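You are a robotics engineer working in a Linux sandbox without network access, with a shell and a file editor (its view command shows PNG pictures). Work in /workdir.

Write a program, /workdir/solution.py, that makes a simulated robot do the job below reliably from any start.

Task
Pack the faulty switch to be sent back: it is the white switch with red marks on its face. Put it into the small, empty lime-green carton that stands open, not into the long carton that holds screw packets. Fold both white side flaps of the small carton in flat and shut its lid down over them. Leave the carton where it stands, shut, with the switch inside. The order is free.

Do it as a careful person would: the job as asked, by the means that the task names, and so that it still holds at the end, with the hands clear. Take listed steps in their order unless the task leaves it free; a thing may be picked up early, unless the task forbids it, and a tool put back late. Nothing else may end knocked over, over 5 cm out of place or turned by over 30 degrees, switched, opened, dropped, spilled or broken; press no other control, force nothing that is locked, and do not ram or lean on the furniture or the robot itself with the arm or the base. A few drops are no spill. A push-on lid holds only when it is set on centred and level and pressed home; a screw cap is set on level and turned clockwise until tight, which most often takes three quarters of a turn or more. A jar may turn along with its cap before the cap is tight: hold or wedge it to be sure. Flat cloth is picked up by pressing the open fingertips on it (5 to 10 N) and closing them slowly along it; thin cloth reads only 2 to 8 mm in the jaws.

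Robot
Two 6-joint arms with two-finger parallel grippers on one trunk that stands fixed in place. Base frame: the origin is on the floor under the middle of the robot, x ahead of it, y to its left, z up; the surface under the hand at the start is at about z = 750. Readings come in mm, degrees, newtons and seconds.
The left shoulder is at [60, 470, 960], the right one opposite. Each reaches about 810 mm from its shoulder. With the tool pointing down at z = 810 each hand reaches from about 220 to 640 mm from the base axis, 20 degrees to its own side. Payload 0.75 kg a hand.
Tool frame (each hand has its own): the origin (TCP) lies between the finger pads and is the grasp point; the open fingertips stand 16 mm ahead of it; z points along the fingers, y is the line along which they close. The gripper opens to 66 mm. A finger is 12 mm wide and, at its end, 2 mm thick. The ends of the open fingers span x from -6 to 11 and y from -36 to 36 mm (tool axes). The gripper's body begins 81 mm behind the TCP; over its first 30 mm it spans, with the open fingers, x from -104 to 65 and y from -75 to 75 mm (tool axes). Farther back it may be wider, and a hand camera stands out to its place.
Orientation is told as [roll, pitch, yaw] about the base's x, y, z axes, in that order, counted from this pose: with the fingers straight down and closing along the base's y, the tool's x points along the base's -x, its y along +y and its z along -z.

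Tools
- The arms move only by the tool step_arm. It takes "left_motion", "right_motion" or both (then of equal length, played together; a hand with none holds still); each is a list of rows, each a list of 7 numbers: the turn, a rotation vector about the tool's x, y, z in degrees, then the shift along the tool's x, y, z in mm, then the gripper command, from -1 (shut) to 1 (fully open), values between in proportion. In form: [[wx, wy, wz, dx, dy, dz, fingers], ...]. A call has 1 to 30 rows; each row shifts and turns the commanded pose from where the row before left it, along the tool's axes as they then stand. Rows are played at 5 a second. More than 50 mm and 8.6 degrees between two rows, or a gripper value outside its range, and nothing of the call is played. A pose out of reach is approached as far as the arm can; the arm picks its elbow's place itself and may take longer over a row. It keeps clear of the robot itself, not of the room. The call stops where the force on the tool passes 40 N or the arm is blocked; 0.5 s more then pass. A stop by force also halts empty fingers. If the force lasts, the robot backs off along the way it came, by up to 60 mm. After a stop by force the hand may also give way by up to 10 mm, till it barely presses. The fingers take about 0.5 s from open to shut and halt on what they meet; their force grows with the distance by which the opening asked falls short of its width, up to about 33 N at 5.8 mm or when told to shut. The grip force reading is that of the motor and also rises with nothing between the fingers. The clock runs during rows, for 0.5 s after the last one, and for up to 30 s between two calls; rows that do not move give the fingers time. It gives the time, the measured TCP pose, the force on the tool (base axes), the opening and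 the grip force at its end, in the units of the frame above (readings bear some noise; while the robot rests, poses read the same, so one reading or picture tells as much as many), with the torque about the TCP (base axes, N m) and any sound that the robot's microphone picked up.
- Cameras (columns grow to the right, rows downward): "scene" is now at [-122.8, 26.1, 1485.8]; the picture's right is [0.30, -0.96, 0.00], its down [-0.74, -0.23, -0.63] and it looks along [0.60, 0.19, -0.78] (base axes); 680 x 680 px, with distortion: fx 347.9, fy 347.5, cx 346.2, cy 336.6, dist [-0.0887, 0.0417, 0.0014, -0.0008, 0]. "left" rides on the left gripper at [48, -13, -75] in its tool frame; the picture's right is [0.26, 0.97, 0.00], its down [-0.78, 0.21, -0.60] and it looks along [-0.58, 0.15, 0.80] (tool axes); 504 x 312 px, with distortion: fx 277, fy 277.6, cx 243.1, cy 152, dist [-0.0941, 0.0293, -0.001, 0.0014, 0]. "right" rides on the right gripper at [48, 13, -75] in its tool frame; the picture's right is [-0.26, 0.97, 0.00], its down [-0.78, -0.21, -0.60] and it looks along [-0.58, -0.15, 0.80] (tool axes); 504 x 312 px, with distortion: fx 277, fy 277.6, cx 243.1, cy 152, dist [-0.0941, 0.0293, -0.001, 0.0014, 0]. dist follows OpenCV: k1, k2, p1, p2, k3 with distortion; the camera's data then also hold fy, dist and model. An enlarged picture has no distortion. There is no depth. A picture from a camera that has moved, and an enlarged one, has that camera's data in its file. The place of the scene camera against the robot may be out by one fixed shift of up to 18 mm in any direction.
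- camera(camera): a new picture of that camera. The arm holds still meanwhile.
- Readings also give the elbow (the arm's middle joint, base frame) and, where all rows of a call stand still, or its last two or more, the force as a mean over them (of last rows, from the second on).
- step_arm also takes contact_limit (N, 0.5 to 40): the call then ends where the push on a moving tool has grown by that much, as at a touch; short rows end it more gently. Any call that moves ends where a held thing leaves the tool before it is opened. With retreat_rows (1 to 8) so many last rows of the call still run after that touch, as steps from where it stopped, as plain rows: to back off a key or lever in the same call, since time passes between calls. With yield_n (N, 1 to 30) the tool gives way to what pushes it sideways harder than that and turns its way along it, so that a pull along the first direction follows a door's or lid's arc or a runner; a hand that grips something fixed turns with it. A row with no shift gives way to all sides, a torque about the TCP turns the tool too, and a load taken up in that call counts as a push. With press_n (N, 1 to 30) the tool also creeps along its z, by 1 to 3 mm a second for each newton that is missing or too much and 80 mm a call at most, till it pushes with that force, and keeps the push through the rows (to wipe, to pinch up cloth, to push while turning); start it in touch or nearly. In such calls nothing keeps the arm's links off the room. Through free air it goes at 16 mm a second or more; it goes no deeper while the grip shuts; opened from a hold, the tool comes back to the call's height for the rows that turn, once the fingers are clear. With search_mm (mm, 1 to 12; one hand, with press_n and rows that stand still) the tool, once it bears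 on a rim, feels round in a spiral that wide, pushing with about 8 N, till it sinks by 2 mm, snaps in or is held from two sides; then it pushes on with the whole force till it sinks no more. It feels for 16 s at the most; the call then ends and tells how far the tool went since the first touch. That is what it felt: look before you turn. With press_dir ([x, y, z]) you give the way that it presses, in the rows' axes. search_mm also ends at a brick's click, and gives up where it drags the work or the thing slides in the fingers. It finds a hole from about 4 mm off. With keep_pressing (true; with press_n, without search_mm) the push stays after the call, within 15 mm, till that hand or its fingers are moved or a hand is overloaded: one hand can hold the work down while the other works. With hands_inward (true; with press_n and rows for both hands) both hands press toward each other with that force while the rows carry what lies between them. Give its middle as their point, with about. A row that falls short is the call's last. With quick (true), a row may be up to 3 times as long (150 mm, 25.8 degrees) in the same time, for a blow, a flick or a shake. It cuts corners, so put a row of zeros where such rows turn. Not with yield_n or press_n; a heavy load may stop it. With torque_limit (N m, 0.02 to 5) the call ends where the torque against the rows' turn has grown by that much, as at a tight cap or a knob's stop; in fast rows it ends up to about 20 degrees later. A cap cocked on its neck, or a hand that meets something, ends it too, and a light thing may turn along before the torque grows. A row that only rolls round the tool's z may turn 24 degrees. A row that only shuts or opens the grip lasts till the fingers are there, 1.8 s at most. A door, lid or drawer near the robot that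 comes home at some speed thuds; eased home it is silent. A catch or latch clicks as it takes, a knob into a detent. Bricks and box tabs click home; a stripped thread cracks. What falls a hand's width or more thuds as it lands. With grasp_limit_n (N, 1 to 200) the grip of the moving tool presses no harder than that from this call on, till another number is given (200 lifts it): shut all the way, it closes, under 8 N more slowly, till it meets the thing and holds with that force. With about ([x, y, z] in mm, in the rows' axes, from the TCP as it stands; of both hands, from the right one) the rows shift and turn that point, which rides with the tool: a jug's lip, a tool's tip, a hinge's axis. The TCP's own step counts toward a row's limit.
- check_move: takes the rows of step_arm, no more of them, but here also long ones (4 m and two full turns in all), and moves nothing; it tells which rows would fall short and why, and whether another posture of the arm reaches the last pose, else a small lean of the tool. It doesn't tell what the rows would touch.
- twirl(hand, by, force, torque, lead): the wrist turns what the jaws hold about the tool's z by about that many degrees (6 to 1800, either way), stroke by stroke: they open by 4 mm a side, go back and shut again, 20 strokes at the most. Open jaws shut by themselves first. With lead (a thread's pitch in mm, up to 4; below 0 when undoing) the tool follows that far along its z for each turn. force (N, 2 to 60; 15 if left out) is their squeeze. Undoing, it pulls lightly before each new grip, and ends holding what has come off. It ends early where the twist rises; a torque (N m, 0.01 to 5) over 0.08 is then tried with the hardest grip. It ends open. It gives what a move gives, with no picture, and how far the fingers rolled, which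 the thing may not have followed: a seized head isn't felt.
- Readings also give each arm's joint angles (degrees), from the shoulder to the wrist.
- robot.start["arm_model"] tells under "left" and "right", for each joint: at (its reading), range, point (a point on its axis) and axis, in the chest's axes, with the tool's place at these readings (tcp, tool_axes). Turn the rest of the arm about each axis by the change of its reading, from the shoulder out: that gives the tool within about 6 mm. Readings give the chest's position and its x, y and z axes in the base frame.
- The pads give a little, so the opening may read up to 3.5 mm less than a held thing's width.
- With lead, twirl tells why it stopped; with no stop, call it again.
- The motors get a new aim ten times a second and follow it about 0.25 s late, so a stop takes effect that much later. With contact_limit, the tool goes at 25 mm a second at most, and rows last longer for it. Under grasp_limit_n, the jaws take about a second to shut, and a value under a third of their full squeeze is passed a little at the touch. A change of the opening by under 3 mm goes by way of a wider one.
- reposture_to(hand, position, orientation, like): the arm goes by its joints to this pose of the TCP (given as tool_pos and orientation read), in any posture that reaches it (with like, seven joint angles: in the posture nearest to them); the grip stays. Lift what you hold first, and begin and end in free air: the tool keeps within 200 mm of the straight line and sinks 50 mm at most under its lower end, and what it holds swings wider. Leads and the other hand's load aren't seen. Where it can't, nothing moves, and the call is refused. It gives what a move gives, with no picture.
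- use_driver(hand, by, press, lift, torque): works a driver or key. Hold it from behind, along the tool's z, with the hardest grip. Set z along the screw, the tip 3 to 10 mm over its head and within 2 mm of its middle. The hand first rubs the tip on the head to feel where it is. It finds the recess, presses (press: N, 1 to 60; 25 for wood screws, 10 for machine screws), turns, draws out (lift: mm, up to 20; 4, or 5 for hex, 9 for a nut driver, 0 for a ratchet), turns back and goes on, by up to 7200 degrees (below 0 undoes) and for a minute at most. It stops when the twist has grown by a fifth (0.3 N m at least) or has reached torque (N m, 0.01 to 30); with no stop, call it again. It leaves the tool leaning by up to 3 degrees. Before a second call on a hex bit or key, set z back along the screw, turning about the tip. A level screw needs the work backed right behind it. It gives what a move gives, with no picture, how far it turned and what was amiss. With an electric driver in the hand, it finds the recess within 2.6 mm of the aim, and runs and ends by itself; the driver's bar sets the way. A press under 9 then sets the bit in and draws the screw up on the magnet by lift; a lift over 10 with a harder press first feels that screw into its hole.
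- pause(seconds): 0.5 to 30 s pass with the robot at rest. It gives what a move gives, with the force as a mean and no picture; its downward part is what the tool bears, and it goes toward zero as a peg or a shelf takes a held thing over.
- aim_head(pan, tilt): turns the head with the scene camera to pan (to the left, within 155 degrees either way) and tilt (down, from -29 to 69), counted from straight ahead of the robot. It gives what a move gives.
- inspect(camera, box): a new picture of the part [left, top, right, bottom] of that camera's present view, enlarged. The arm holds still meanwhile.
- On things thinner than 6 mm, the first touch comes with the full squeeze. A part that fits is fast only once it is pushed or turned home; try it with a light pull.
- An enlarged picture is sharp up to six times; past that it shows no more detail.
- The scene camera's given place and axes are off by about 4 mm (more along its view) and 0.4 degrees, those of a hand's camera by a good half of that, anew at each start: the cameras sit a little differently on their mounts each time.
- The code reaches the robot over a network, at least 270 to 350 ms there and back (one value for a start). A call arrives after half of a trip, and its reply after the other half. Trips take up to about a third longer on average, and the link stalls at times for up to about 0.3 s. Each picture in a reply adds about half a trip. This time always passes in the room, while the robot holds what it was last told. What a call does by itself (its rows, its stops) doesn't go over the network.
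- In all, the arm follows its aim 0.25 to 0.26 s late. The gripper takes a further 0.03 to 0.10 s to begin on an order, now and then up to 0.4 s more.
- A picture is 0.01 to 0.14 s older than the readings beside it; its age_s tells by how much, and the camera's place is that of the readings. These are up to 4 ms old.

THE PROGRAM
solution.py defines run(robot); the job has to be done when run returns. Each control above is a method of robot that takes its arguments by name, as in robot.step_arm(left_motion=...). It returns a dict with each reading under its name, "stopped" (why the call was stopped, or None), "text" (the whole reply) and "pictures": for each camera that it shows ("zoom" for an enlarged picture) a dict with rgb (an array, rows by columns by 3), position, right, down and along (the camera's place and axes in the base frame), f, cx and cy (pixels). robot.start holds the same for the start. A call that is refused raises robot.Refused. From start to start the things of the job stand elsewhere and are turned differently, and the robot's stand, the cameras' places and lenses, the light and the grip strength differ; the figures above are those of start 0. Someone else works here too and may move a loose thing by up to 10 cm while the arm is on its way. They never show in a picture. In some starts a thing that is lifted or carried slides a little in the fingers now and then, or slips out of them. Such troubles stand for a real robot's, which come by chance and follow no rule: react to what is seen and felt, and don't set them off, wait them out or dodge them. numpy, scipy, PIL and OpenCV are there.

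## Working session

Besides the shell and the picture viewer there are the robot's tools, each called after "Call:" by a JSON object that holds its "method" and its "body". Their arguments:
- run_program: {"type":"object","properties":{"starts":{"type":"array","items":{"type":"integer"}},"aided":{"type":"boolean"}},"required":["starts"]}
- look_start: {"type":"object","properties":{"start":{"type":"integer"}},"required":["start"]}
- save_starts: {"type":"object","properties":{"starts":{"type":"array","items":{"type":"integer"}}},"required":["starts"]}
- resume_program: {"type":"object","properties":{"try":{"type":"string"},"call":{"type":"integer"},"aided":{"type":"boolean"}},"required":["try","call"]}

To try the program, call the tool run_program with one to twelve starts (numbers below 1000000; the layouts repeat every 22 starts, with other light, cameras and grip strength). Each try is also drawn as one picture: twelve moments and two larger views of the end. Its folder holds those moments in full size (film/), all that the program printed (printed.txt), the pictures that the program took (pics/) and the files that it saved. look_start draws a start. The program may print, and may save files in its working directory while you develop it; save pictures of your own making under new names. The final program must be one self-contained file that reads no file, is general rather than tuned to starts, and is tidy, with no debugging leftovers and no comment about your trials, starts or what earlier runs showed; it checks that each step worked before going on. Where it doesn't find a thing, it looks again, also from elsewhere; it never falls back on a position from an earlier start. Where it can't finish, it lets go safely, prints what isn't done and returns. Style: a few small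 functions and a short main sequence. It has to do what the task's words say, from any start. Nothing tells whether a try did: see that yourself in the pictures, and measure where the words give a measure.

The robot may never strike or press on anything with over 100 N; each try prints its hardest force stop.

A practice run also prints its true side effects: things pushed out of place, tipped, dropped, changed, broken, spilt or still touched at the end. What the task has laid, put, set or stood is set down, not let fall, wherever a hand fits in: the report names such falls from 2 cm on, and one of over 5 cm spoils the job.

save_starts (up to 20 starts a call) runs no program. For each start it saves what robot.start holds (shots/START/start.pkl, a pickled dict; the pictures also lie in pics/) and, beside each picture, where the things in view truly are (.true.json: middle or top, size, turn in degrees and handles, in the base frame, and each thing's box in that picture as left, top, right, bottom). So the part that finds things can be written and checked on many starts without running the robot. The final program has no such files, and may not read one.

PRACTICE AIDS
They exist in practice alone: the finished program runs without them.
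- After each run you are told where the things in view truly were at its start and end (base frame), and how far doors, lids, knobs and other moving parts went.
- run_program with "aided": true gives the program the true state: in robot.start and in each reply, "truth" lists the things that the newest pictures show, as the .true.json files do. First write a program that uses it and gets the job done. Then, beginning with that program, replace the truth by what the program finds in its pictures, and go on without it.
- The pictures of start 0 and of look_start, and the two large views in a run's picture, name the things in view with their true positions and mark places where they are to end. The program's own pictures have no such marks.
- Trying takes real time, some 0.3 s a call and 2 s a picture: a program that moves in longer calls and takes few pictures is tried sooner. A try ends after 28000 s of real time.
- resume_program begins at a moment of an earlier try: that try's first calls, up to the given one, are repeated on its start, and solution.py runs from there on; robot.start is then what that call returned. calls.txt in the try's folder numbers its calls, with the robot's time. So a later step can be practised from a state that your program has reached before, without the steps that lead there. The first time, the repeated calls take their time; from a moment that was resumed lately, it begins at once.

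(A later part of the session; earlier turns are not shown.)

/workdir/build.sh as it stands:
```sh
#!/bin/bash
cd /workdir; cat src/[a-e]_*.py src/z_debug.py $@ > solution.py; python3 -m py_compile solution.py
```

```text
truly, at the end (base frame, mm): small lime carton middle [344.0, 50.0, 782.0], turned 112.0 degrees; small lime carton left flap middle [363.0, -14.0, 813.0], turned to -0.0 degrees (shut 0.0, open 175.0); small lime carton right flap middle [313.0, 109.0, 813.0], turned to -0.0 degrees (shut 0.0, open 175.0); small lime carton lid middle [351.0, 53.0, 815.0], turned to 0.0 degrees (shut 0.0, open 170.0); spare phone middle [364.0, -518.0, 755.0], turned -82.0 degrees; blanking plate middle [504.0, -476.0, 768.0], turned 180.0 degrees; earbud case lid middle [449.0, -618.0, 774.0], turned to -0.0 degrees (shut 0.0, open 100.0); blue bottle cap middle [395.0, 299.0, 758.0], turned -90.0 degrees; blanking plate middle [568.0, -465.0, 782.0], turned -97.0 degrees; earbud case middle [449.0, -616.0, 760.0], turned -42.0 degrees; blanking plate middle [553.0, -473.0, 766.0], turned 37.0 degrees; green bottle cap middle [541.0, -538.0, 762.0], turned -90.0 degrees; blanking plate middle [556.0, -500.0, 765.0], turned -180.0 degrees; fennel sachet middle [555.0, -539.0, 754.0], its own corners [[514.0, -504.0, 754.0], [514.0, -574.0, 754.0], [595.0, -574.0, 754.0], [595.0, -504.0, 754.0]], 100% lying open; blanking plate middle [592.0, -461.0, 764.0], turned -96.0 degrees; blanking plate middle [626.0, -489.0, 774.0], turned 152.0 degrees
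truly, parts that move: small lime carton left flap turns from 0 (shut) to 175 (open) degrees: 130 at the start, -0 to 130.1 on the way, -0 at the end; small lime carton right flap turns from 0 (shut) to 175 (open) degrees: 130 at the start, -0 to 130.2 on the way, -0 at the end; small lime carton lid turns from 0 (shut) to 170 (open) degrees: 130.2 at the start, 0 to 130.8 on the way, 0 at the end; piano switch rocker turns from 0 (shut) to 10 (open) degrees: 0 at the start, 0 to 0 on the way, 0 at the end; earbud case lid turns from 0 (shut) to 100 (open) degrees: -0 at the start, -0 to -0 on the way, -0 at the end; piano switch rocker turns from 0 (shut) to 10 (open) degrees: 0 at the start, 0 to 0 on the way, 0 at the end; piano switch rocker turns from 0 (shut) to 10 (open) degrees: 0 at the start, 0 to 0 on the way, 0 at the end; piano switch rocker turns from 0 (shut) to 10 (open) degrees: 0 at the start, 0 to 0 on the way, 0 at the end
Done: the switch is in the carton, with the flaps folded in and the lid shut.

start 584628: the program ran to its end; ended at 241 s after 126 calls; force stops 0; side effects: none; picture: runs/043_start584628/film.png
truly, at the start (base frame, mm): red-crossed returned switch middle [292.0, -86.0, 758.0], turned 73.0 degrees; small lime carton middle [394.0, 218.0, 784.0], turned 76.0 degrees; small lime carton left flap middle [358.0, 103.0, 839.0], turned to 130.2 degrees (shut 0.0, open 175.0); small lime carton right flap middle [415.0, 337.0, 839.0], turned to 130.0 degrees (shut 0.0, open 175.0); small lime carton lid middle [289.0, 244.0, 869.0], turned to 130.4 degrees (shut 0.0, open 170.0); piano switch rocker middle [292.0, -86.0, 769.0], turned to 0.0 degrees (shut 0.0, open 10.0); blue bottle cap middle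 [345.0, 399.0, 758.0], turned -90.0 degrees; green card scrap middle [510.0, -16.0, 753.0], its own corners [[481.0, 0.0, 753.0], [516.0, -48.0, 753.0], [539.0, -32.0, 752.0], [504.0, 16.0, 754.0]], 100% lying open; clear wrapper middle [534.0, -125.0, 754.0], its own corners [[563.0, -182.0, 752.0], [580.0, -83.0, 752.0], [510.0, -67.0, 755.0], [485.0, -163.0, 752.0]], 98% lying open; clear wrapper middle [549.0, 264.0, 756.0], its own corners [[491.0, 238.0, 756.0], [597.0, 223.0, 753.0], [607.0, 289.0, 760.0], [502.0, 307.0, 753.0]], 100% lying open; clear wrapper middle [583.0, 361.0, 757.0], its own corners [[528.0, 375.0, 755.0], [583.0, 305.0, 755.0], [638.0, 345.0, 762.0], [585.0, 415.0, 758.0]], 100% lying open; clear wrapper middle [554.0, 167.0, 755.0], its own corners [[495.0, 186.0, 753.0], [565.0, 104.0, 753.0], [614.0, 150.0, 755.0], [546.0, 228.0, 757.0]], 98% lying open; clear wrapper middle [598.0, 61.0, 755.0], its own corners [[552.0, 36.0, 752.0], [626.0, 18.0, 764.0], [645.0, 82.0, 752.0], [567.0, 105.0, 754.0]], 95% lying open
truly, at the end (base frame, mm): red-crossed returned switch middle [391.0, 198.0, 761.0], turned -14.0 degrees; small lime carton middle [396.0, 219.0, 784.0], turned 76.0 degrees; small lime carton left flap middle [372.0, 157.0, 814.0], turned to -0.0 degrees (shut 0.0, open 175.0); small lime carton right flap middle [405.0, 285.0, 814.0], turned to -0.0 degrees (shut 0.0, open 175.0); small lime carton lid middle [402.0, 218.0, 816.0], turned to -0.0 degrees (shut 0.0, open 170.0); blue bottle cap middle [345.0, 399.0, 758.0], turned -90.0 degrees; blanking plate middle [454.0, -526.0, 768.0], turned 180.0 degrees; blanking plate middle [518.0, -515.0, 782.0], turned -97.0 degrees; spare phone middle [314.0, -568.0,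 755.0], turned -82.0 degrees; blanking plate middle [503.0, -523.0, 766.0], turned 37.0 degrees; blanking plate middle [506.0, -550.0, 765.0], turned -180.0 degrees; green bottle cap middle [491.0, -588.0, 762.0], turned -90.0 degrees; blanking plate middle [542.0, -511.0, 764.0], turned -96.0 degrees; earbud case lid middle [399.0, -668.0, 774.0], turned to -0.0 degrees (shut 0.0, open 100.0); fennel sachet middle [505.0, -589.0, 754.0], its own corners [[464.0, -554.0, 754.0], [464.0, -624.0, 754.0], [545.0, -624.0, 754.0], [545.0, -554.0, 754.0]], 100% lying open; earbud case middle [399.0, -666.0, 760.0], turned -42.0 degrees
truly, parts that move: small lime carton left flap turns from 0 (shut) to 175 (open) degrees: 130.2 at the start, -0 to 130.3 on the way, -0 at the end; small lime carton right flap turns from 0 (shut) to 175 (open) degrees: 130 at the start, -0 to 130.2 on the way, -0 at the end; small lime carton lid turns from 0 (shut) to 170 (open) degrees: 130.4 at the start, -0 to 131.5 on the way, -0 at the end; piano switch rocker turns from 0 (shut) to 10 (open) degrees: 0 at the start, 0 to 0 on the way, -0 at the end; red tester power switch turns from -7 (shut) to 7 (open) degrees: -7 at the start, -7 to -7 on the way, -7 at the end; earbud case lid turns from 0 (shut) to 100 (open) degrees: -0 at the start, -0 to -0 on the way, -0 at the end; piano switch rocker turns from 0 (shut) to 10 (open) degrees: 0 at the start, 0 to 0 on the way, 0 at the end; piano switch rocker turns from 0 (shut) to 10 (open) degrees: 0 at the start, 0 to 0 on the way, 0 at the end
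Done: the switch is in the carton, with the flaps folded in and the lid shut.

start 426481: the program ran to its end; ended at 259 s after 129 calls; force stops 0; side effects: none; picture: runs/043_start426481/film.png
truly, at the start (base frame, mm): red-crossed returned switch middle [359.0, -444.0, 758.0], turned -168.0 degrees; small lime carton middle [308.0, -158.0, 782.0], turned -88.0 degrees; small lime carton left flap middle [311.0, -38.0, 838.0], turned to 130.0 degrees (shut 0.0, open 175.0); small lime carton right flap middle [318.0, -278.0, 838.0], turned to 130.0 degrees (shut 0.0, open 175.0); small lime carton lid middle [414.0, -155.0, 870.0], turned to 130.2 degrees (shut 0.0, open 170.0); blue bottle cap middle [345.0, 128.0, 758.0], turned -90.0 degrees; green card scrap middle [510.0, -16.0, 753.0], its own corners [[481.0, 0.0, 753.0], [516.0, -48.0, 753.0], [539.0, -32.0, 752.0], [504.0, 16.0, 754.0]], 100% lying open; piano switch rocker middle [359.0, -444.0, 769.0], turned to 0.0 degrees (shut 0.0, open 10.0); clear wrapper middle [534.0, -125.0, 754.0], its own corners [[563.0, -182.0, 752.0], [580.0, -83.0, 752.0], [510.0, -67.0, 755.0], [485.0, -163.0, 752.0]], 98% lying open; blanking plate middle [454.0, -526.0, 768.0], turned 180.0 degrees; clear wrapper middle [554.0, 167.0, 755.0], its own corners [[495.0, 186.0, 753.0], [565.0, 104.0, 753.0], [614.0, 150.0, 755.0], [546.0, 228.0, 757.0]], 98% lying open; clear wrapper middle [598.0, 61.0, 755.0], its own corners [[552.0, 36.0, 752.0], [626.0, 18.0, 764.0], [645.0, 82.0, 752.0], [567.0, 105.0, 754.0]], 95% lying open; spare phone middle [314.0, -568.0, 755.0], turned -82.0 degrees; blanking plate middle [518.0, -515.0, 782.0], turned -97.0 degrees; blanking plate middle [503.0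, -523.0, 766.0], turned 37.0 degrees; blanking plate middle [506.0, -550.0, 765.0], turned -180.0 degrees
truly, at the end (base frame, mm): small lime carton middle [302.0, -155.0, 782.0], turned -89.0 degrees; small lime carton left flap middle [307.0, -88.0, 813.0], turned to 0.0 degrees (shut 0.0, open 175.0); small lime carton right flap middle [310.0, -221.0, 813.0], turned to 0.0 degrees (shut 0.0, open 175.0); small lime carton lid middle [295.0, -155.0, 815.0], turned to -0.0 degrees (shut 0.0, open 170.0); blanking plate middle [454.0, -526.0, 768.0], turned 180.0 degrees; spare phone middle [314.0, -568.0, 755.0], turned -82.0 degrees; blanking plate middle [518.0, -515.0, 782.0], turned -97.0 degrees; blanking plate middle [503.0, -523.0, 766.0], turned 37.0 degrees; blanking plate middle [506.0, -550.0, 765.0], turned -180.0 degrees; earbud case lid middle [399.0, -668.0, 774.0], turned to -0.0 degrees (shut 0.0, open 100.0); green bottle cap middle [491.0, -588.0, 762.0], turned -90.0 degrees; blanking plate middle [542.0, -511.0, 764.0], turned -96.0 degrees; earbud case middle [399.0, -666.0, 760.0], turned -42.0 degrees; fennel sachet middle [505.0, -589.0, 754.0], its own corners [[464.0, -554.0, 754.0], [464.0, -624.0, 754.0], [545.0, -624.0, 754.0], [545.0, -554.0, 754.0]], 100% lying open; blanking plate middle [576.0, -539.0, 774.0], turned 152.0 degrees; socket insert middle [571.0, -528.0, 760.0], turned 7.0 degrees
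truly, parts that move: small lime carton left flap turns from 0 (shut) to 175 (open) degrees: 130 at the start, -0 to 130.1 on the way, 0 at the end; small lime carton right flap turns from 0 (shut) to 175 (open) degrees: 130 at the start, -0 to 130.3 on the way, 0 at the end; small lime carton lid turns from 0 (shut) to 170 (open) degrees: 130.2 at the start, -0 to 131.1 on the way, -0 at the end; piano switch rocker turns from 0 (shut) to 10 (open) degrees: 0 at the start, 0 to 0 on the way, 0 at the end; earbud case lid turns from 0 (shut) to 100 (open) degrees: -0 at the start, -0 to -0 on the way, -0 at the end; red tester power switch turns from -7 (shut) to 7 (open) degrees: -7 at the start, -7 to -7 on the way, -7 at the end; piano switch rocker turns from 0 (shut) to 10 (open) degrees: -0 at the start, -0 to -0 on the way, -0 at the end; piano switch rocker turns from 0 (shut) to 10 (open) degrees: 0 at the start, 0 to 0 on the way, 0 at the end
Done: the switch is in the carton, with the flaps folded in and the lid shut.

start 228751: the program ran to its end; ended at 263 s after 131 calls; force stops 0; side effects: none; picture: runs/043_start228751/film.png
truly, at the start (base frame, mm): red-crossed returned switch middle [333.0, -470.0, 758.0], turned 74.0 degrees; small lime carton middle [308.0, -44.0, 782.0], turned -83.0 degrees; small lime carton left flap middle [301.0, 76.0, 838.0], turned to 130.0 degrees (shut 0.0, open 175.0); small lime carton right flap middle [329.0, -162.0, 838.0], turned to 130.0 degrees (shut 0.0, open 175.0); small lime carton lid middle [414.0, -31.0, 870.0], turned to 130.2 degrees (shut 0.0, open 170.0); blue bottle cap middle [295.0, 170.0, 758.0], turned -90.0 degrees; clear wrapper middle [548.0, 61.0,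 755.0], its own corners [[502.0, 36.0, 752.0], [576.0, 18.0, 764.0], [595.0, 82.0, 752.0], [517.0, 105.0, 754.0]], 95% lying open; clear wrapper middle [484.0, -125.0, 754.0], its own corners [[513.0, -182.0, 752.0], [530.0, -83.0, 752.0], [460.0, -67.0, 755.0], [435.0, -163.0, 752.0]], 98% lying open; clear wrapper middle [504.0, 167.0, 755.0], its own corners [[445.0, 186.0, 753.0], [515.0, 104.0, 753.0], [564.0, 150.0, 755.0], [496.0, 228.0, 757.0]], 98% lying open; piano switch rocker middle [609.0, -16.0, 771.0], turned to 0.0 degrees (shut 0.0, open 10.0); wrapped piano switch middle [609.0, -16.0, 761.0], turned -35.0 degrees; clear switch sleeve middle [625.0, -27.0, 761.0], its own corners [[564.0, -11.0, 762.0], [662.0, -79.0, 757.0], [686.0, -45.0, 757.0], [589.0, 24.0, 762.0]], 85% lying open; clear wrapper middle [499.0, 264.0, 756.0], its own corners [[441.0, 238.0, 756.0], [547.0, 223.0, 753.0], [557.0, 289.0, 760.0], [452.0, 307.0, 753.0]], 100% lying open; piano switch rocker middle [617.0, -146.0, 771.0], turned to 0.0 degrees (shut 0.0, open 10.0); clear wrapper middle [622.0, 168.0, 756.0], its own corners [[610.0, 110.0, 766.0], [684.0, 168.0, 759.0], [632.0, 227.0, 753.0], [562.0, 170.0, 752.0]], 100% lying open; wrapped screw packet middle [652.0, -46.0, 756.0], its own corners [[628.0, -46.0, 756.0], [659.0, -69.0, 756.0], [676.0, -46.0, 756.0], [644.0, -24.0, 757.0]], 100% lying open
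truly, at the end (base frame, mm): red-crossed returned switch middle [295.0, -51.0, 760.0], turned -176.0 degrees; small lime carton middle [299.0, -54.0, 782.0], turned -85.0 degrees; small lime carton left flap middle [300.0, 13.0, 813.0], turned to 0.0 degrees (shut 0.0, open 175.0); small lime carton right flap middle [311.0, -119.0, 813.0], turned to 0.0 degrees (shut 0.0, open 175.0); small lime carton lid middle [292.0, -54.0, 815.0], turned to -0.0 degrees (shut 0.0, open 170.0); blanking plate middle [404.0, -526.0, 768.0], turned 180.0 degrees; blanking plate middle [468.0, -515.0, 782.0], turned -97.0 degrees; blanking plate middle [453.0, -523.0, 766.0], turned 37.0 degrees; blanking plate middle [456.0, -550.0, 765.0], turned -180.0 degrees; blanking plate middle [492.0, -511.0, 764.0], turned -96.0 degrees; green bottle cap middle [441.0, -588.0, 762.0], turned -90.0 degrees; spare phone middle [264.0, -568.0, 755.0], turned -82.0 degrees; blanking plate middle [526.0, -539.0, 774.0], turned 152.0 degrees; fennel sachet middle [455.0, -589.0, 754.0], its own corners [[414.0, -554.0, 754.0], [414.0, -624.0, 754.0], [495.0, -624.0, 754.0], [495.0, -554.0, 754.0]], 100% lying open; earbud case lid middle [349.0, -668.0, 774.0], turned to -0.0 degrees (shut 0.0, open 100.0); socket insert middle [521.0, -528.0, 760.0], turned 7.0 degrees
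truly, parts that move: small lime carton left flap turns from 0 (shut) to 175 (open) degrees: 130 at the start, -0 to 130.1 on the way, 0 at the end; small lime carton right flap turns from 0 (shut) to 175 (open) degrees: 130 at the start, -0 to 130.2 on the way, 0 at the end; small lime carton lid turns from 0 (shut) to 170 (open) degrees: 130.2 at the start, -0 to 130.8 on the way, -0 at the end; piano switch rocker turns from 0 (shut) to 10 (open) degrees: 0 at the start, 0 to 0 on the way, 0 at the end; piano switch rocker turns from 0 (shut) to 10 (open) degrees: 0 at the start, 0 to 0 on the way, 0 at the end; piano switch rocker turns from 0 (shut) to 10 (open) degrees: 0 at the start, 0 to 0 on the way, 0 at the end; earbud case lid turns from 0 (shut) to 100 (open) degrees: -0 at the start, -0 to -0 on the way, -0 at the end; piano switch rocker turns from 0 (shut) to 10 (open) degrees: 0 at the start, 0 to 0 on the way, 0 at the end
Done: the switch is in the carton, with the flaps folded in and the lid shut.

start 883269: the program ran to its end; ended at 270 s after 136 calls; force stops 0; side effects: none; picture: runs/043_start883269/film.png
truly, at the start (base frame, mm): red-crossed returned switch middle [455.0, -357.0, 758.0], turned 29.0 degrees; small lime carton middle [437.0, -191.0, 784.0], turned 67.0 degrees; small lime carton left flap middle [383.0, -299.0, 839.0], turned to 130.2 degrees (shut 0.0, open 175.0); small lime carton right flap middle [476.0, -77.0, 839.0], turned to 130.0 degrees (shut 0.0, open 175.0); small lime carton lid middle [337.0, -149.0, 869.0], turned to 130.4 degrees (shut 0.0, open 170.0); piano switch rocker middle [455.0, -357.0, 769.0], turned to 0.0 degrees (shut 0.0, open 10.0); blanking plate middle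 [504.0, -476.0, 768.0], turned 180.0 degrees; blanking plate middle [568.0, -465.0, 782.0], turned -97.0 degrees; spare phone middle [364.0, -518.0, 755.0], turned -82.0 degrees; blanking plate middle [553.0, -473.0, 766.0], turned 37.0 degrees; blanking plate middle [555.0, -500.0, 765.0], turned -180.0 degrees; blue bottle cap middle [395.0, 183.0, 758.0], turned -90.0 degrees; green bottle cap middle [541.0, -538.0, 762.0], turned -90.0 degrees; earbud case lid middle [449.0, -618.0, 774.0], turned to -0.0 degrees (shut 0.0, open 100.0); blanking plate middle [592.0, -461.0, 764.0], turned -97.0 degrees; fennel sachet middle [555.0, -539.0, 754.0], its own corners [[514.0, -504.0, 754.0], [514.0, -574.0, 754.0], [595.0, -574.0, 754.0], [595.0, -504.0, 754.0]], 100% lying open
truly, at the end (base frame, mm): small lime carton middle [437.0, -189.0, 784.0], turned 67.0 degrees; small lime carton left flap middle [405.0, -248.0, 814.0], turned to 0.0 degrees (shut 0.0, open 175.0); small lime carton right flap middle [456.0, -125.0, 814.0], turned to 0.0 degrees (shut 0.0, open 175.0); small lime carton lid middle [443.0, -192.0, 816.0], turned to -0.0 degrees (shut 0.0, open 170.0); spare phone middle [364.0, -518.0, 755.0], turned -82.0 degrees; earbud case lid middle [449.0, -618.0, 774.0], turned to -0.0 degrees (shut 0.0, open 100.0); blanking plate middle [504.0, -476.0, 768.0], turned 180.0 degrees; earbud case middle [449.0, -617.0, 760.0], turned -42.0 degrees; blanking plate middle [568.0, -465.0, 782.0], turned -97.0 degrees; green bottle cap middle [541.0, -538.0, 762.0], turned -90.0 degrees; blanking plate middle [553.0, -473.0, 766.0], turned 37.0 degrees; blanking plate middle [555.0, -500.0, 765.0], turned -180.0 degrees; fennel sachet middle [555.0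, -539.0, 754.0], its own corners [[514.0, -504.0, 754.0], [514.0, -574.0, 754.0], [595.0, -574.0, 754.0], [595.0, -504.0, 754.0]], 100% lying open; blanking plate middle [592.0, -461.0, 764.0], turned -97.0 degrees; black phone middle [549.0, -649.0, 759.0], turned -71.0 degrees; blanking plate middle [626.0, -489.0, 774.0], turned 152.0 degrees
truly, parts that move: small lime carton left flap turns from 0 (shut) to 175 (open) degrees: 130.2 at the start, -0 to 130.2 on the way, 0 at the end; small lime carton right flap turns from 0 (shut) to 175 (open) degrees: 130 at the start, 0 to 130.2 on the way, 0 at the end; small lime carton lid turns from 0 (shut) to 170 (open) degrees: 130.4 at the start, -0 to 131.3 on the way, -0 at the end; piano switch rocker turns from 0 (shut) to 10 (open) degrees: 0 at the start, 0 to 0 on the way, 0 at the end; earbud case lid turns from 0 (shut) to 100 (open) degrees: -0 at the start, -0 to -0 on the way, -0 at the end; piano switch rocker turns from 0 (shut) to 10 (open) degrees: 0 at the start, 0 to 0 on the way, 0 at the end; piano switch rocker turns from 0 (shut) to 10 (open) degrees: 0 at the start, 0 to 0 on the way, 0 at the end; piano switch rocker turns from 0 (shut) to 10 (open) degrees: 0 at the start, 0 to 0 on the way, 0 at the end
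Done: the switch is in the carton, with the flaps folded in and the lid shut.

start 88155: the program ran to its end; ended at 247 s after 126 calls; force stops 0; side effects: none; picture: runs/043_start88155/film.png
truly, at the start (base frame, mm): red-crossed returned switch middle [438.0, -184.0, 758.0], turned -64.0 degrees; small lime carton middle [375.0, 59.0, 782.0], turned -76.0 degrees; small lime carton left flap middle [353.0, 177.0, 838.0], turned to 130.0 degrees (shut 0.0, open 175.0); small lime carton right flap middle [410.0, -56.0, 838.0], turned to 130.0 degrees (shut 0.0, open 175.0); small lime carton lid middle [478.0, 84.0, 870.0], turned to 130.2 degrees (shut 0.0, open 170.0); piano switch rocker middle [438.0, -184.0, 769.0], turned to 0.0 degrees (shut 0.0, open 10.0); green card scrap middle [510.0, -16.0, 753.0], its own corners [[481.0, 0.0, 753.0], [516.0, -48.0, 753.0], [539.0, -32.0, 752.0], [504.0, 16.0, 754.0]], 100% lying open; clear wrapper middle [534.0, -125.0, 754.0], its own corners [[563.0, -182.0, 752.0], [580.0, -83.0, 752.0], [510.0, -67.0, 755.0], [485.0, -163.0, 752.0]], 98% lying open; blue bottle cap middle [345.0, 389.0, 758.0], turned -90.0 degrees; clear wrapper middle [554.0, 167.0, 755.0], its own corners [[495.0, 186.0, 753.0], [565.0, 104.0, 753.0], [614.0, 150.0, 755.0], [546.0, 228.0, 757.0]], 98% lying open; clear wrapper middle [549.0, 264.0, 756.0], its own corners [[491.0, 238.0, 756.0], [597.0, 223.0, 753.0], [607.0, 289.0, 760.0], [502.0, 307.0, 753.0]], 100% lying open; piano switch rocker middle [659.0, -16.0, 771.0], turned to 0.0 degrees (shut 0.0, open 10.0); piano switch rocker middle [667.0, -146.0, 771.0], turned to 0.0 degrees (shut 0.0, open 10.0); clear switch sleeve middle [660.0, -164.0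, 761.0], its own corners [[660.0, -102.0, 762.0], [620.0, -215.0, 759.0], [658.0, -229.0, 759.0], [700.0, -116.0, 762.0]], 84% lying open; wrapped screw packet middle [649.0, -195.0, 757.0], its own corners [[643.0, -172.0, 756.0], [628.0, -208.0, 756.0], [655.0, -219.0, 757.0], [668.0, -183.0, 757.0]], 100% lying open; wrapped piano switch middle [659.0, -16.0, 761.0], turned -35.0 degrees
truly, at the end (base frame, mm): small lime carton middle [361.0, 49.0, 782.0], turned -73.0 degrees; small lime carton left flap middle [348.0, 114.0, 813.0], turned to -0.0 degrees (shut 0.0, open 175.0); small lime carton right flap middle [386.0, -13.0, 813.0], turned to -0.0 degrees (shut 0.0, open 175.0); small lime carton lid middle [354.0, 47.0, 815.0], turned to -0.0 degrees (shut 0.0, open 170.0); blue bottle cap middle [345.0, 389.0, 758.0], turned -90.0 degrees; blanking plate middle [454.0, -526.0, 768.0], turned 180.0 degrees; spare phone middle [314.0, -568.0, 755.0], turned -82.0 degrees; blanking plate middle [518.0, -515.0, 782.0], turned -97.0 degrees; blanking plate middle [503.0, -523.0, 766.0], turned 37.0 degrees; blanking plate middle [506.0, -550.0, 765.0], turned -180.0 degrees; earbud case lid middle [399.0, -668.0, 774.0], turned to -0.0 degrees (shut 0.0, open 100.0); green bottle cap middle [491.0, -588.0, 762.0], turned -90.0 degrees; blanking plate middle [542.0, -511.0, 764.0], turned -96.0 degrees; earbud case middle [399.0, -666.0, 760.0], turned -42.0 degrees; fennel sachet middle [505.0, -589.0, 754.0], its own corners [[464.0, -554.0, 754.0], [464.0, -624.0, 754.0], [545.0, -624.0, 754.0], [545.0, -554.0, 754.0]], 100% lying open; blanking plate middle [576.0, -539.0, 774.0], turned 152.0 degrees
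truly, parts that move: small lime carton left flap turns from 0 (shut) to 175 (open) degrees: 130 at the start, -0 to 130.1 on the way, -0 at the end; small lime carton right flap turns from 0 (shut) to 175 (open) degrees: 130 at the start, -0 to 130.2 on the way, -0 at the end; small lime carton lid turns from 0 (shut) to 170 (open) degrees: 130.2 at the start, -0 to 130.8 on the way, -0 at the end; piano switch rocker turns from 0 (shut) to 10 (open) degrees: 0 at the start, 0 to 0 on the way, 0 at the end; piano switch rocker turns from 0 (shut) to 10 (open) degrees: 0 at the start, 0 to 0 on the way, 0 at the end; piano switch rocker turns from 0 (shut) to 10 (open) degrees: 0 at the start, 0 to 0 on the way, 0 at the end; earbud case lid turns from 0 (shut) to 100 (open) degrees: -0 at the start, -0 to -0 on the way, -0 at the end; red tester power switch turns from -7 (shut) to 7 (open) degrees: -7 at the start, -7 to -7 on the way, -7 at the end
Done: the switch is in the carton, with the flaps folded in and the lid shut.

start 713714: the program ran to its end; ended at 253 s after 128 calls; force stops 0; side effects: none; picture: runs/043_start713714/film.png
truly, at the start (base frame, mm): red-crossed returned switch middle [372.0, -448.0, 758.0], turned 172.0 degrees; small lime carton middle [370.0, -39.0, 782.0], turned 12.0 degrees; small lime carton left flap middle [251.0, -58.0, 838.0], turned to 130.0 degrees (shut 0.0, open 175.0); small lime carton right flap middle [486.0, -7.0, 838.0], turned to 130.0 degrees (shut 0.0, open 175.0); small lime carton lid middle [347.0, 65.0, 870.0], turned to 130.2 degrees (shut 0.0, open 170.0); blue bottle cap middle [395.0, 191.0, 758.0], turned -90.0 degrees; clear wrapper middle [584.0, -125.0, 754.0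], its own corners [[613.0, -182.0, 752.0], [630.0, -83.0, 752.0], [560.0, -67.0, 755.0], [535.0, -163.0, 752.0]], 98% lying open; piano switch rocker middle [372.0, -448.0, 769.0], turned to 0.0 degrees (shut 0.0, open 10.0); wrapped screw packet middle [666.0, -276.0, 757.0], its own corners [[684.0, -291.0, 757.0], [675.0, -254.0, 756.0], [647.0, -261.0, 757.0], [657.0, -298.0, 757.0]], 100% lying open; clear switch sleeve middle [674.0, -308.0, 761.0], its own corners [[710.0, -359.0, 762.0], [678.0, -244.0, 759.0], [639.0, -254.0, 759.0], [669.0, -370.0, 762.0]], 83% lying open; piano switch rocker middle [679.0, -327.0, 771.0], turned to 0.0 degrees (shut 0.0, open 10.0); wrapped screw packet middle [699.0, -195.0, 757.0], its own corners [[693.0, -172.0, 756.0], [678.0, -208.0, 756.0], [705.0, -219.0, 757.0], [718.0, -183.0, 757.0]], 100% lying open; wrapped piano switch middle [679.0, -327.0, 761.0], turned 105.0 degrees; clear switch sleeve middle [710.0, -164.0, 761.0], its own corners [[710.0, -102.0, 762.0], [670.0, -215.0, 759.0], [708.0, -229.0, 759.0], [750.0, -116.0, 762.0]], 84% lying open; piano switch rocker middle [717.0, -146.0, 771.0], turned to 0.0 degrees (shut 0.0, open 10.0); blanking plate middle [504.0, -526.0, 768.0], turned 180.0 degrees
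truly, at the end (base frame, mm): red-crossed returned switch middle [345.0, -50.0, 760.0], turned 104.0 degrees; small lime carton middle [346.0, -48.0, 782.0], turned 13.0 degrees; small lime carton left flap middle [280.0, -56.0, 813.0], turned to 0.0 degrees (shut 0.0, open 175.0); small lime carton right flap middle [409.0, -26.0, 813.0], turned to 0.0 degrees (shut 0.0, open 175.0); small lime carton lid middle [348.0, -55.0, 815.0], turned to -0.0 degrees (shut 0.0, open 170.0); spare phone middle [364.0, -568.0, 755.0], turned -82.0 degrees; blanking plate middle [504.0, -526.0, 768.0], turned 180.0 degrees; blanking plate middle [568.0, -515.0, 782.0], turned -97.0 degrees; earbud case lid middle [449.0, -668.0, 774.0], turned to -0.0 degrees (shut 0.0, open 100.0); blanking plate middle [553.0, -523.0, 766.0], turned 37.0 degrees; blanking plate middle [556.0, -550.0, 765.0], turned -180.0 degrees; green bottle cap middle [541.0, -588.0, 762.0], turned -90.0 degrees; earbud case middle [449.0, -666.0, 760.0], turned -42.0 degrees; blanking plate middle [592.0, -511.0, 764.0], turned -96.0 degrees; fennel sachet middle [555.0, -589.0, 754.0], its own corners [[514.0, -554.0, 754.0], [514.0, -624.0, 754.0], [595.0, -624.0, 754.0], [595.0, -554.0, 754.0]], 100% lying open; blue bottle cap middle [395.0, 191.0, 758.0], turned -90.0 degrees
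truly, parts that move: small lime carton left flap turns from 0 (shut) to 175 (open) degrees: 130 at the start, -0 to 130.1 on the way, 0 at the end; small lime carton right flap turns from 0 (shut) to 175 (open) degrees: 130 at the start, -0 to 140.8 on the way, 0 at the end; small lime carton lid turns from 0 (shut) to 170 (open) degrees: 130.2 at the start, -0 to 130.8 on the way, -0 at the end; piano switch rocker turns from 0 (shut) to 10 (open) degrees: 0 at the start, 0 to 0 on the way, 0 at the end; piano switch rocker turns from 0 (shut) to 10 (open) degrees: 0 at the start, 0 to 0 on the way, 0 at the end; piano switch rocker turns from 0 (shut) to 10 (open) degrees: 0 at the start, 0 to 0 on the way, 0 at the end; piano switch rocker turns from 0 (shut) to 10 (open) degrees: 0 at the start, 0 to 0 on the way, 0 at the end; earbud case lid turns from 0 (shut) to 100 (open) degrees: -0 at the start, -0 to -0 on the way, -0 at the end
Done: the switch is in the carton, with the flaps folded in and the lid shut.

start 778210: the program ran to its end; ended at 248 s after 130 calls; force stops 0; side effects: none; picture: runs/043_start778210/film.png
truly, at the start (base frame, mm): red-crossed returned switch middle [357.0, -210.0, 758.0], turned 174.0 degrees; small lime carton middle [389.0, -19.0, 782.0], turned -35.0 degrees; small lime carton left flap middle [295.0, 55.0, 838.0], turned to 130.0 degrees (shut 0.0, open 175.0); small lime carton right flap middle [491.0, -82.0, 838.0], turned to 130.0 degrees (shut 0.0, open 175.0); small lime carton lid middle [450.0, 68.0, 870.0], turned to 130.2 degrees (shut 0.0, open 170.0); piano switch rocker middle [357.0, -210.0, 769.0], turned to 0.0 degrees (shut 0.0, open 10.0); blue bottle cap middle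 [395.0, 238.0, 758.0], turned -90.0 degrees; clear wrapper middle [584.0, -125.0, 754.0], its own corners [[613.0, -182.0, 752.0], [630.0, -83.0, 752.0], [560.0, -67.0, 755.0], [535.0, -163.0, 752.0]], 98% lying open; green card scrap middle [560.0, -16.0, 753.0], its own corners [[531.0, 0.0, 753.0], [566.0, -48.0, 753.0], [589.0, -32.0, 752.0], [554.0, 16.0, 754.0]], 100% lying open; clear wrapper middle [604.0, 167.0, 755.0], its own corners [[545.0, 186.0, 753.0], [615.0, 104.0, 753.0], [664.0, 150.0, 755.0], [596.0, 228.0, 757.0]], 98% lying open; clear wrapper middle [599.0, 264.0, 756.0], its own corners [[541.0, 238.0, 756.0], [647.0, 223.0, 753.0], [657.0, 289.0, 760.0], [552.0, 307.0, 753.0]], 100% lying open; wrapped screw packet middle [666.0, -276.0, 757.0], its own corners [[684.0, -291.0, 757.0], [675.0, -254.0, 756.0], [647.0, -261.0, 757.0], [657.0, -298.0, 757.0]], 100% lying open; clear switch sleeve middle [674.0, -308.0, 761.0], its own corners [[710.0, -359.0, 762.0], [678.0, -244.0, 759.0], [639.0, -254.0, 759.0], [669.0, -370.0, 762.0]], 83% lying open; piano switch rocker middle [679.0, -327.0, 771.0], turned to 0.0 degrees (shut 0.0, open 10.0); wrapped screw packet middle [699.0, -195.0, 757.0], its own corners [[693.0, -172.0, 756.0], [678.0, -208.0, 756.0], [705.0, -219.0, 757.0], [718.0, -183.0, 757.0]], 100% lying open; wrapped piano switch middle [679.0, -327.0, 761.0], turned 105.0 degrees
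truly, at the end (base frame, mm): red-crossed returned switch middle [383.0, -23.0, 760.0], turned -123.0 degrees; small lime carton middle [393.0, -26.0, 782.0], turned -35.0 degrees; small lime carton left flap middle [342.0, 17.0, 813.0], turned to -0.0 degrees (shut 0.0, open 175.0); small lime carton right flap middle [452.0, -58.0, 813.0], turned to -0.0 degrees (shut 0.0, open 175.0); small lime carton lid middle [389.0, -32.0, 815.0], turned to -0.0 degrees (shut 0.0, open 170.0); spare phone middle [364.0, -568.0, 755.0], turned -82.0 degrees; blanking plate middle [504.0, -526.0, 768.0], turned 180.0 degrees; earbud case lid middle [449.0, -668.0, 774.0], turned to -0.0 degrees (shut 0.0, open 100.0); blanking plate middle [568.0, -515.0, 782.0], turned -97.0 degrees; blanking plate middle [553.0, -523.0, 766.0], turned 37.0 degrees; earbud case middle [449.0, -666.0, 760.0], turned -42.0 degrees; blanking plate middle [556.0, -550.0, 765.0], turned -180.0 degrees; green bottle cap middle [541.0, -588.0, 762.0], turned -90.0 degrees; blue bottle cap middle [395.0, 238.0, 758.0], turned -90.0 degrees; fennel sachet middle [555.0, -589.0, 754.0], its own corners [[514.0, -554.0, 754.0], [514.0, -624.0, 754.0], [595.0, -624.0, 754.0], [595.0, -554.0, 754.0]], 100% lying open; blanking plate middle [592.0, -511.0, 764.0], turned -96.0 degrees
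truly, parts that move: small lime carton left flap turns from 0 (shut) to 175 (open) degrees: 130 at the start, -0 to 130.1 on the way, -0 at the end; small lime carton right flap turns from 0 (shut) to 175 (open) degrees: 130 at the start, -0 to 130.2 on the way, -0 at the end; small lime carton lid turns from 0 (shut) to 170 (open) degrees: 130.2 at the start, -0 to 130.8 on the way, -0 at the end; piano switch rocker turns from 0 (shut) to 10 (open) degrees: 0 at the start, 0 to 0 on the way, 0 at the end; piano switch rocker turns from 0 (shut) to 10 (open) degrees: 0 at the start, 0 to 0 on the way, 0 at the end; earbud case lid turns from 0 (shut) to 100 (open) degrees: -0 at the start, -0 to -0 on the way, -0 at the end; red tester power switch turns from -7 (shut) to 7 (open) degrees: -7 at the start, -7 to -7 on the way, -7 at the end; piano switch rocker turns from 0 (shut) to 10 (open) degrees: 0 at the start, 0 to 0 on the way, 0 at the end
Done: the switch is in the carton, with the flaps folded in and the lid shut.

start 452653: the program ran to its end; ended at 273 s after 140 calls; force stops 0; side effects: none; picture: runs/043_start452653/film.png
truly, at the start (base frame, mm): red-crossed returned switch middle [371.0, -246.0, 758.0], turned -106.0 degrees; small lime carton middle [363.0, 37.0, 782.0], turned 15.0 degrees; small lime carton left flap middle [245.0, 12.0, 838.0], turned to 130.0 degrees (shut 0.0, open 175.0); small lime carton right flap middle [477.0, 75.0, 838.0], turned to 130.0 degrees (shut 0.0, open 175.0); small lime carton lid middle [335.0, 140.0, 870.0], turned to 130.2 degrees (shut 0.0, open 170.0); piano switch rocker middle [371.0, -246.0, 769.0], turned to 0.0 degrees (shut 0.0, open 10.0); blue bottle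 cap middle [395.0, 301.0, 758.0], turned -90.0 degrees
truly, at the end (base frame, mm): red-crossed returned switch middle [367.0, 39.0, 760.0], turned 104.0 degrees; small lime carton middle [365.0, 40.0, 782.0], turned 15.0 degrees; small lime carton left flap middle [299.0, 29.0, 813.0], turned to 0.0 degrees (shut 0.0, open 175.0); small lime carton right flap middle [427.0, 64.0, 813.0], turned to 0.0 degrees (shut 0.0, open 175.0); small lime carton lid middle [366.0, 33.0, 815.0], turned to -0.0 degrees (shut 0.0, open 170.0); spare phone middle [364.0, -518.0, 755.0], turned -82.0 degrees; blanking plate middle [504.0, -476.0, 768.0], turned 180.0 degrees; earbud case lid middle [449.0, -618.0, 774.0], turned to -0.0 degrees (shut 0.0, open 100.0); blue bottle cap middle [395.0, 301.0, 758.0], turned -90.0 degrees; earbud case middle [449.0, -616.0, 760.0], turned -42.0 degrees; blanking plate middle [568.0, -465.0, 782.0], turned -97.0 degrees; blanking plate middle [553.0, -473.0, 766.0], turned 37.0 degrees; green bottle cap middle [541.0, -538.0, 762.0], turned -90.0 degrees; blanking plate middle [556.0, -500.0, 765.0], turned -180.0 degrees; fennel sachet middle [555.0, -539.0, 754.0], its own corners [[514.0, -504.0, 754.0], [514.0, -574.0, 754.0], [595.0, -574.0, 754.0], [595.0, -504.0, 754.0]], 100% lying open; blanking plate middle [592.0, -461.0, 764.0], turned -96.0 degrees
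truly, parts that move: small lime carton left flap turns from 0 (shut) to 175 (open) degrees: 130 at the start, -0 to 130.1 on the way, 0 at the end; small lime carton right flap turns from 0 (shut) to 175 (open) degrees: 130 at the start, -0 to 130.2 on the way, 0 at the end; small lime carton lid turns from 0 (shut) to 170 (open) degrees: 130.2 at the start, -0 to 130.8 on the way, -0 at the end; piano switch rocker turns from 0 (shut) to 10 (open) degrees: 0 at the start, 0 to 0 on the way, 0 at the end; earbud case lid turns from 0 (shut) to 100 (open) degrees: -0 at the start, -0 to -0 on the way, -0 at the end; piano switch rocker turns from 0 (shut) to 10 (open) degrees: 0 at the start, 0 to 0 on the way, 0 at the end; piano switch rocker turns from 0 (shut) to 10 (open) degrees: 0 at the start, 0 to 0 on the way, 0 at the end; piano switch rocker turns from 0 (shut) to 10 (open) degrees: 0 at the start, 0 to 0 on the way, 0 at the end
Done: the switch is in the carton, with the flaps folded in and the lid shut.
```

```bash
cd /workdir && ./build.sh
```

```text
(no output)
```

Call:
{"method": "run_program", "body": {"starts": [713714,88155], "aided": true}}

```text
start 713714: the program ran to its end; ended at 264 s after 132 calls; force stops 0; side effects: none; picture: runs/044_start713714/film.png
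truly, at the start (base frame, mm): red-crossed returned switch middle [372.0, -448.0, 758.0], turned 172.0 degrees; small lime carton middle [370.0, -39.0, 782.0], turned 12.0 degrees; small lime carton left flap middle [251.0, -58.0, 838.0], turned to 130.0 degrees (shut 0.0, open 175.0); small lime carton right flap middle [486.0, -7.0, 838.0], turned to 130.0 degrees (shut 0.0, open 175.0); small lime carton lid middle [347.0, 65.0, 870.0], turned to 130.2 degrees (shut 0.0, open 170.0); blue bottle cap middle [395.0, 191.0, 758.0], turned -90.0 degrees; clear wrapper middle [584.0, -125.0, 754.0], its own corners [[613.0, -182.0, 752.0], [630.0, -83.0, 752.0], [560.0, -67.0, 755.0], [535.0, -163.0, 752.0]], 98% lying open; piano switch rocker middle [372.0, -448.0, 769.0], turned to 0.0 degrees (shut 0.0, open 10.0); wrapped screw packet middle [666.0, -276.0, 757.0], its own corners [[684.0, -291.0, 757.0], [675.0, -254.0, 756.0], [647.0, -261.0, 757.0], [657.0, -298.0, 757.0]], 100% lying open; clear switch sleeve middle [674.0, -308.0, 761.0], its own corners [[710.0, -359.0, 762.0], [678.0, -244.0, 759.0], [639.0, -254.0, 759.0], [669.0, -370.0, 762.0]], 83% lying open; piano switch rocker middle [679.0, -327.0, 771.0], turned to 0.0 degrees (shut 0.0, open 10.0); wrapped screw packet middle [699.0, -195.0, 757.0], its own corners [[693.0, -172.0, 756.0], [678.0, -208.0, 756.0], [705.0, -219.0, 757.0], [718.0, -183.0, 757.0]], 100% lying open; wrapped piano switch middle [679.0, -327.0, 761.0], turned 105.0 degrees; clear switch sleeve middle [710.0, -164.0, 761.0], its own corners [[710.0, -102.0, 762.0], [670.0, -215.0, 759.0], [708.0, -229.0, 759.0], [750.0, -116.0, 762.0]], 84% lying open; piano switch rocker middle [717.0, -146.0, 771.0], turned to 0.0 degrees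 (shut 0.0, open 10.0); blanking plate middle [504.0, -526.0, 768.0], turned 180.0 degrees
truly, at the end (base frame, mm): red-crossed returned switch middle [355.0, -43.0, 760.0], turned 104.0 degrees; small lime carton middle [355.0, -39.0, 782.0], turned 13.0 degrees; small lime carton left flap middle [289.0, -48.0, 813.0], turned to 0.1 degrees (shut 0.0, open 175.0); small lime carton right flap middle [418.0, -17.0, 813.0], turned to 0.1 degrees (shut 0.0, open 175.0); small lime carton lid middle [357.0, -46.0, 815.0], turned to -0.0 degrees (shut 0.0, open 170.0); spare phone middle [364.0, -568.0, 755.0], turned -82.0 degrees; blanking plate middle [504.0, -526.0, 768.0], turned 180.0 degrees; blanking plate middle [568.0, -515.0, 782.0], turned -97.0 degrees; earbud case lid middle [449.0, -668.0, 774.0], turned to -0.0 degrees (shut 0.0, open 100.0); blanking plate middle [553.0, -523.0, 766.0], turned 37.0 degrees; blanking plate middle [556.0, -550.0, 765.0], turned -180.0 degrees; green bottle cap middle [541.0, -588.0, 762.0], turned -90.0 degrees; earbud case middle [449.0, -666.0, 760.0], turned -42.0 degrees; blanking plate middle [592.0, -511.0, 764.0], turned -96.0 degrees; fennel sachet middle [555.0, -589.0, 754.0], its own corners [[514.0, -554.0, 754.0], [514.0, -624.0, 754.0], [595.0, -624.0, 754.0], [595.0, -554.0, 754.0]], 100% lying open; blue bottle cap middle [395.0, 191.0, 758.0], turned -90.0 degrees
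truly, parts that move: small lime carton left flap turns from 0 (shut) to 175 (open) degrees: 130 at the start, 0 to 130.1 on the way, 0.1 at the end; small lime carton right flap turns from 0 (shut) to 175 (open) degrees: 130 at the start, -0 to 140.7 on the way, 0.1 at the end; small lime carton lid turns from 0 (shut) to 170 (open) degrees: 130.2 at the start, -0 to 131 on the way, -0 at the end; piano switch rocker turns from 0 (shut) to 10 (open) degrees: 0 at the start, 0 to 0 on the way, 0 at the end; piano switch rocker turns from 0 (shut) to 10 (open) degrees: 0 at the start, 0 to 0 on the way, 0 at the end; piano switch rocker turns from 0 (shut) to 10 (open) degrees: 0 at the start, 0 to 0 on the way, 0 at the end; piano switch rocker turns from 0 (shut) to 10 (open) degrees: 0 at the start, 0 to 0 on the way, 0 at the end; earbud case lid turns from 0 (shut) to 100 (open) degrees: -0 at the start, -0 to -0 on the way, -0 at the end
Done: the switch is in the carton, with the flaps folded in and the lid shut.

start 88155: the program ran to its end; ended at 264 s after 131 calls; force stops 0; side effects: none; picture: runs/044_start88155/film.png
truly, at the start (base frame, mm): red-crossed returned switch middle [438.0, -184.0, 758.0], turned -64.0 degrees; small lime carton middle [375.0, 59.0, 782.0], turned -76.0 degrees; small lime carton left flap middle [353.0, 177.0, 838.0], turned to 130.0 degrees (shut 0.0, open 175.0); small lime carton right flap middle [410.0, -56.0, 838.0], turned to 130.0 degrees (shut 0.0, open 175.0); small lime carton lid middle [478.0, 84.0, 870.0], turned to 130.2 degrees (shut 0.0, open 170.0); piano switch rocker middle [438.0, -184.0, 769.0], turned to 0.0 degrees (shut 0.0, open 10.0); green card scrap middle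 [510.0, -16.0, 753.0], its own corners [[481.0, 0.0, 753.0], [516.0, -48.0, 753.0], [539.0, -32.0, 752.0], [504.0, 16.0, 754.0]], 100% lying open; clear wrapper middle [534.0, -125.0, 754.0], its own corners [[563.0, -182.0, 752.0], [580.0, -83.0, 752.0], [510.0, -67.0, 755.0], [485.0, -163.0, 752.0]], 98% lying open; blue bottle cap middle [345.0, 389.0, 758.0], turned -90.0 degrees; clear wrapper middle [554.0, 167.0, 755.0], its own corners [[495.0, 186.0, 753.0], [565.0, 104.0, 753.0], [614.0, 150.0, 755.0], [546.0, 228.0, 757.0]], 98% lying open; clear wrapper middle [549.0, 264.0, 756.0], its own corners [[491.0, 238.0, 756.0], [597.0, 223.0, 753.0], [607.0, 289.0, 760.0], [502.0, 307.0, 753.0]], 100% lying open; piano switch rocker middle [659.0, -16.0, 771.0], turned to 0.0 degrees (shut 0.0, open 10.0); piano switch rocker middle [667.0, -146.0, 771.0], turned to 0.0 degrees (shut 0.0, open 10.0); clear switch sleeve middle [660.0, -164.0, 761.0], its own corners [[660.0, -102.0, 762.0], [620.0, -215.0, 759.0], [658.0, -229.0, 759.0], [700.0, -116.0, 762.0]], 84% lying open; wrapped screw packet middle [649.0, -195.0, 757.0], its own corners [[643.0, -172.0, 756.0], [628.0, -208.0, 756.0], [655.0, -219.0, 757.0], [668.0, -183.0, 757.0]], 100% lying open; wrapped piano switch middle [659.0, -16.0, 761.0], turned -35.0 degrees
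truly, at the end (base frame, mm): small lime carton middle [370.0, 62.0, 782.0], turned -75.0 degrees; small lime carton left flap middle [360.0, 128.0, 813.0], turned to 0.0 degrees (shut 0.0, open 175.0); small lime carton right flap middle [394.0, 0.0, 813.0], turned to 0.0 degrees (shut 0.0, open 175.0); small lime carton lid middle [364.0, 60.0, 815.0], turned to -0.0 degrees (shut 0.0, open 170.0); blue bottle cap middle [345.0, 389.0, 758.0], turned -90.0 degrees; blanking plate middle [454.0, -526.0, 768.0], turned 180.0 degrees; spare phone middle [314.0, -568.0, 755.0], turned -82.0 degrees; blanking plate middle [518.0, -515.0, 782.0], turned -97.0 degrees; blanking plate middle [503.0, -523.0, 766.0], turned 37.0 degrees; blanking plate middle [506.0, -550.0, 765.0], turned -180.0 degrees; earbud case lid middle [399.0, -668.0, 774.0], turned to -0.0 degrees (shut 0.0, open 100.0); green bottle cap middle [491.0, -588.0, 762.0], turned -90.0 degrees; blanking plate middle [542.0, -511.0, 764.0], turned -96.0 degrees; earbud case middle [399.0, -666.0, 760.0], turned -42.0 degrees; fennel sachet middle [505.0, -589.0, 754.0], its own corners [[464.0, -554.0, 754.0], [464.0, -624.0, 754.0], [545.0, -624.0, 754.0], [545.0, -554.0, 754.0]], 100% lying open; blanking plate middle [576.0, -539.0, 774.0], turned 152.0 degrees
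truly, parts that move: small lime carton left flap turns from 0 (shut) to 175 (open) degrees: 130 at the start, -0 to 130 on the way, 0 at the end; small lime carton right flap turns from 0 (shut) to 175 (open) degrees: 130 at the start, -0 to 130.2 on the way, 0 at the end; small lime carton lid turns from 0 (shut) to 170 (open) degrees: 130.2 at the start, -0 to 130.7 on the way, -0 at the end; piano switch rocker turns from 0 (shut) to 10 (open) degrees: 0 at the start, 0 to 0 on the way, 0 at the end; piano switch rocker turns from 0 (shut) to 10 (open) degrees: 0 at the start, 0 to 0 on the way, 0 at the end; piano switch rocker turns from 0 (shut) to 10 (open) degrees: 0 at the start, 0 to 0 on the way, 0 at the end; earbud case lid turns from 0 (shut) to 100 (open) degrees: -0 at the start, -0 to -0 on the way, -0 at the end; red tester power switch turns from -7 (shut) to 7 (open) degrees: -7 at the start, -7 to -7 on the way, -7 at the end
Done: the switch is in the carton, with the flaps folded in and the lid shut.
```

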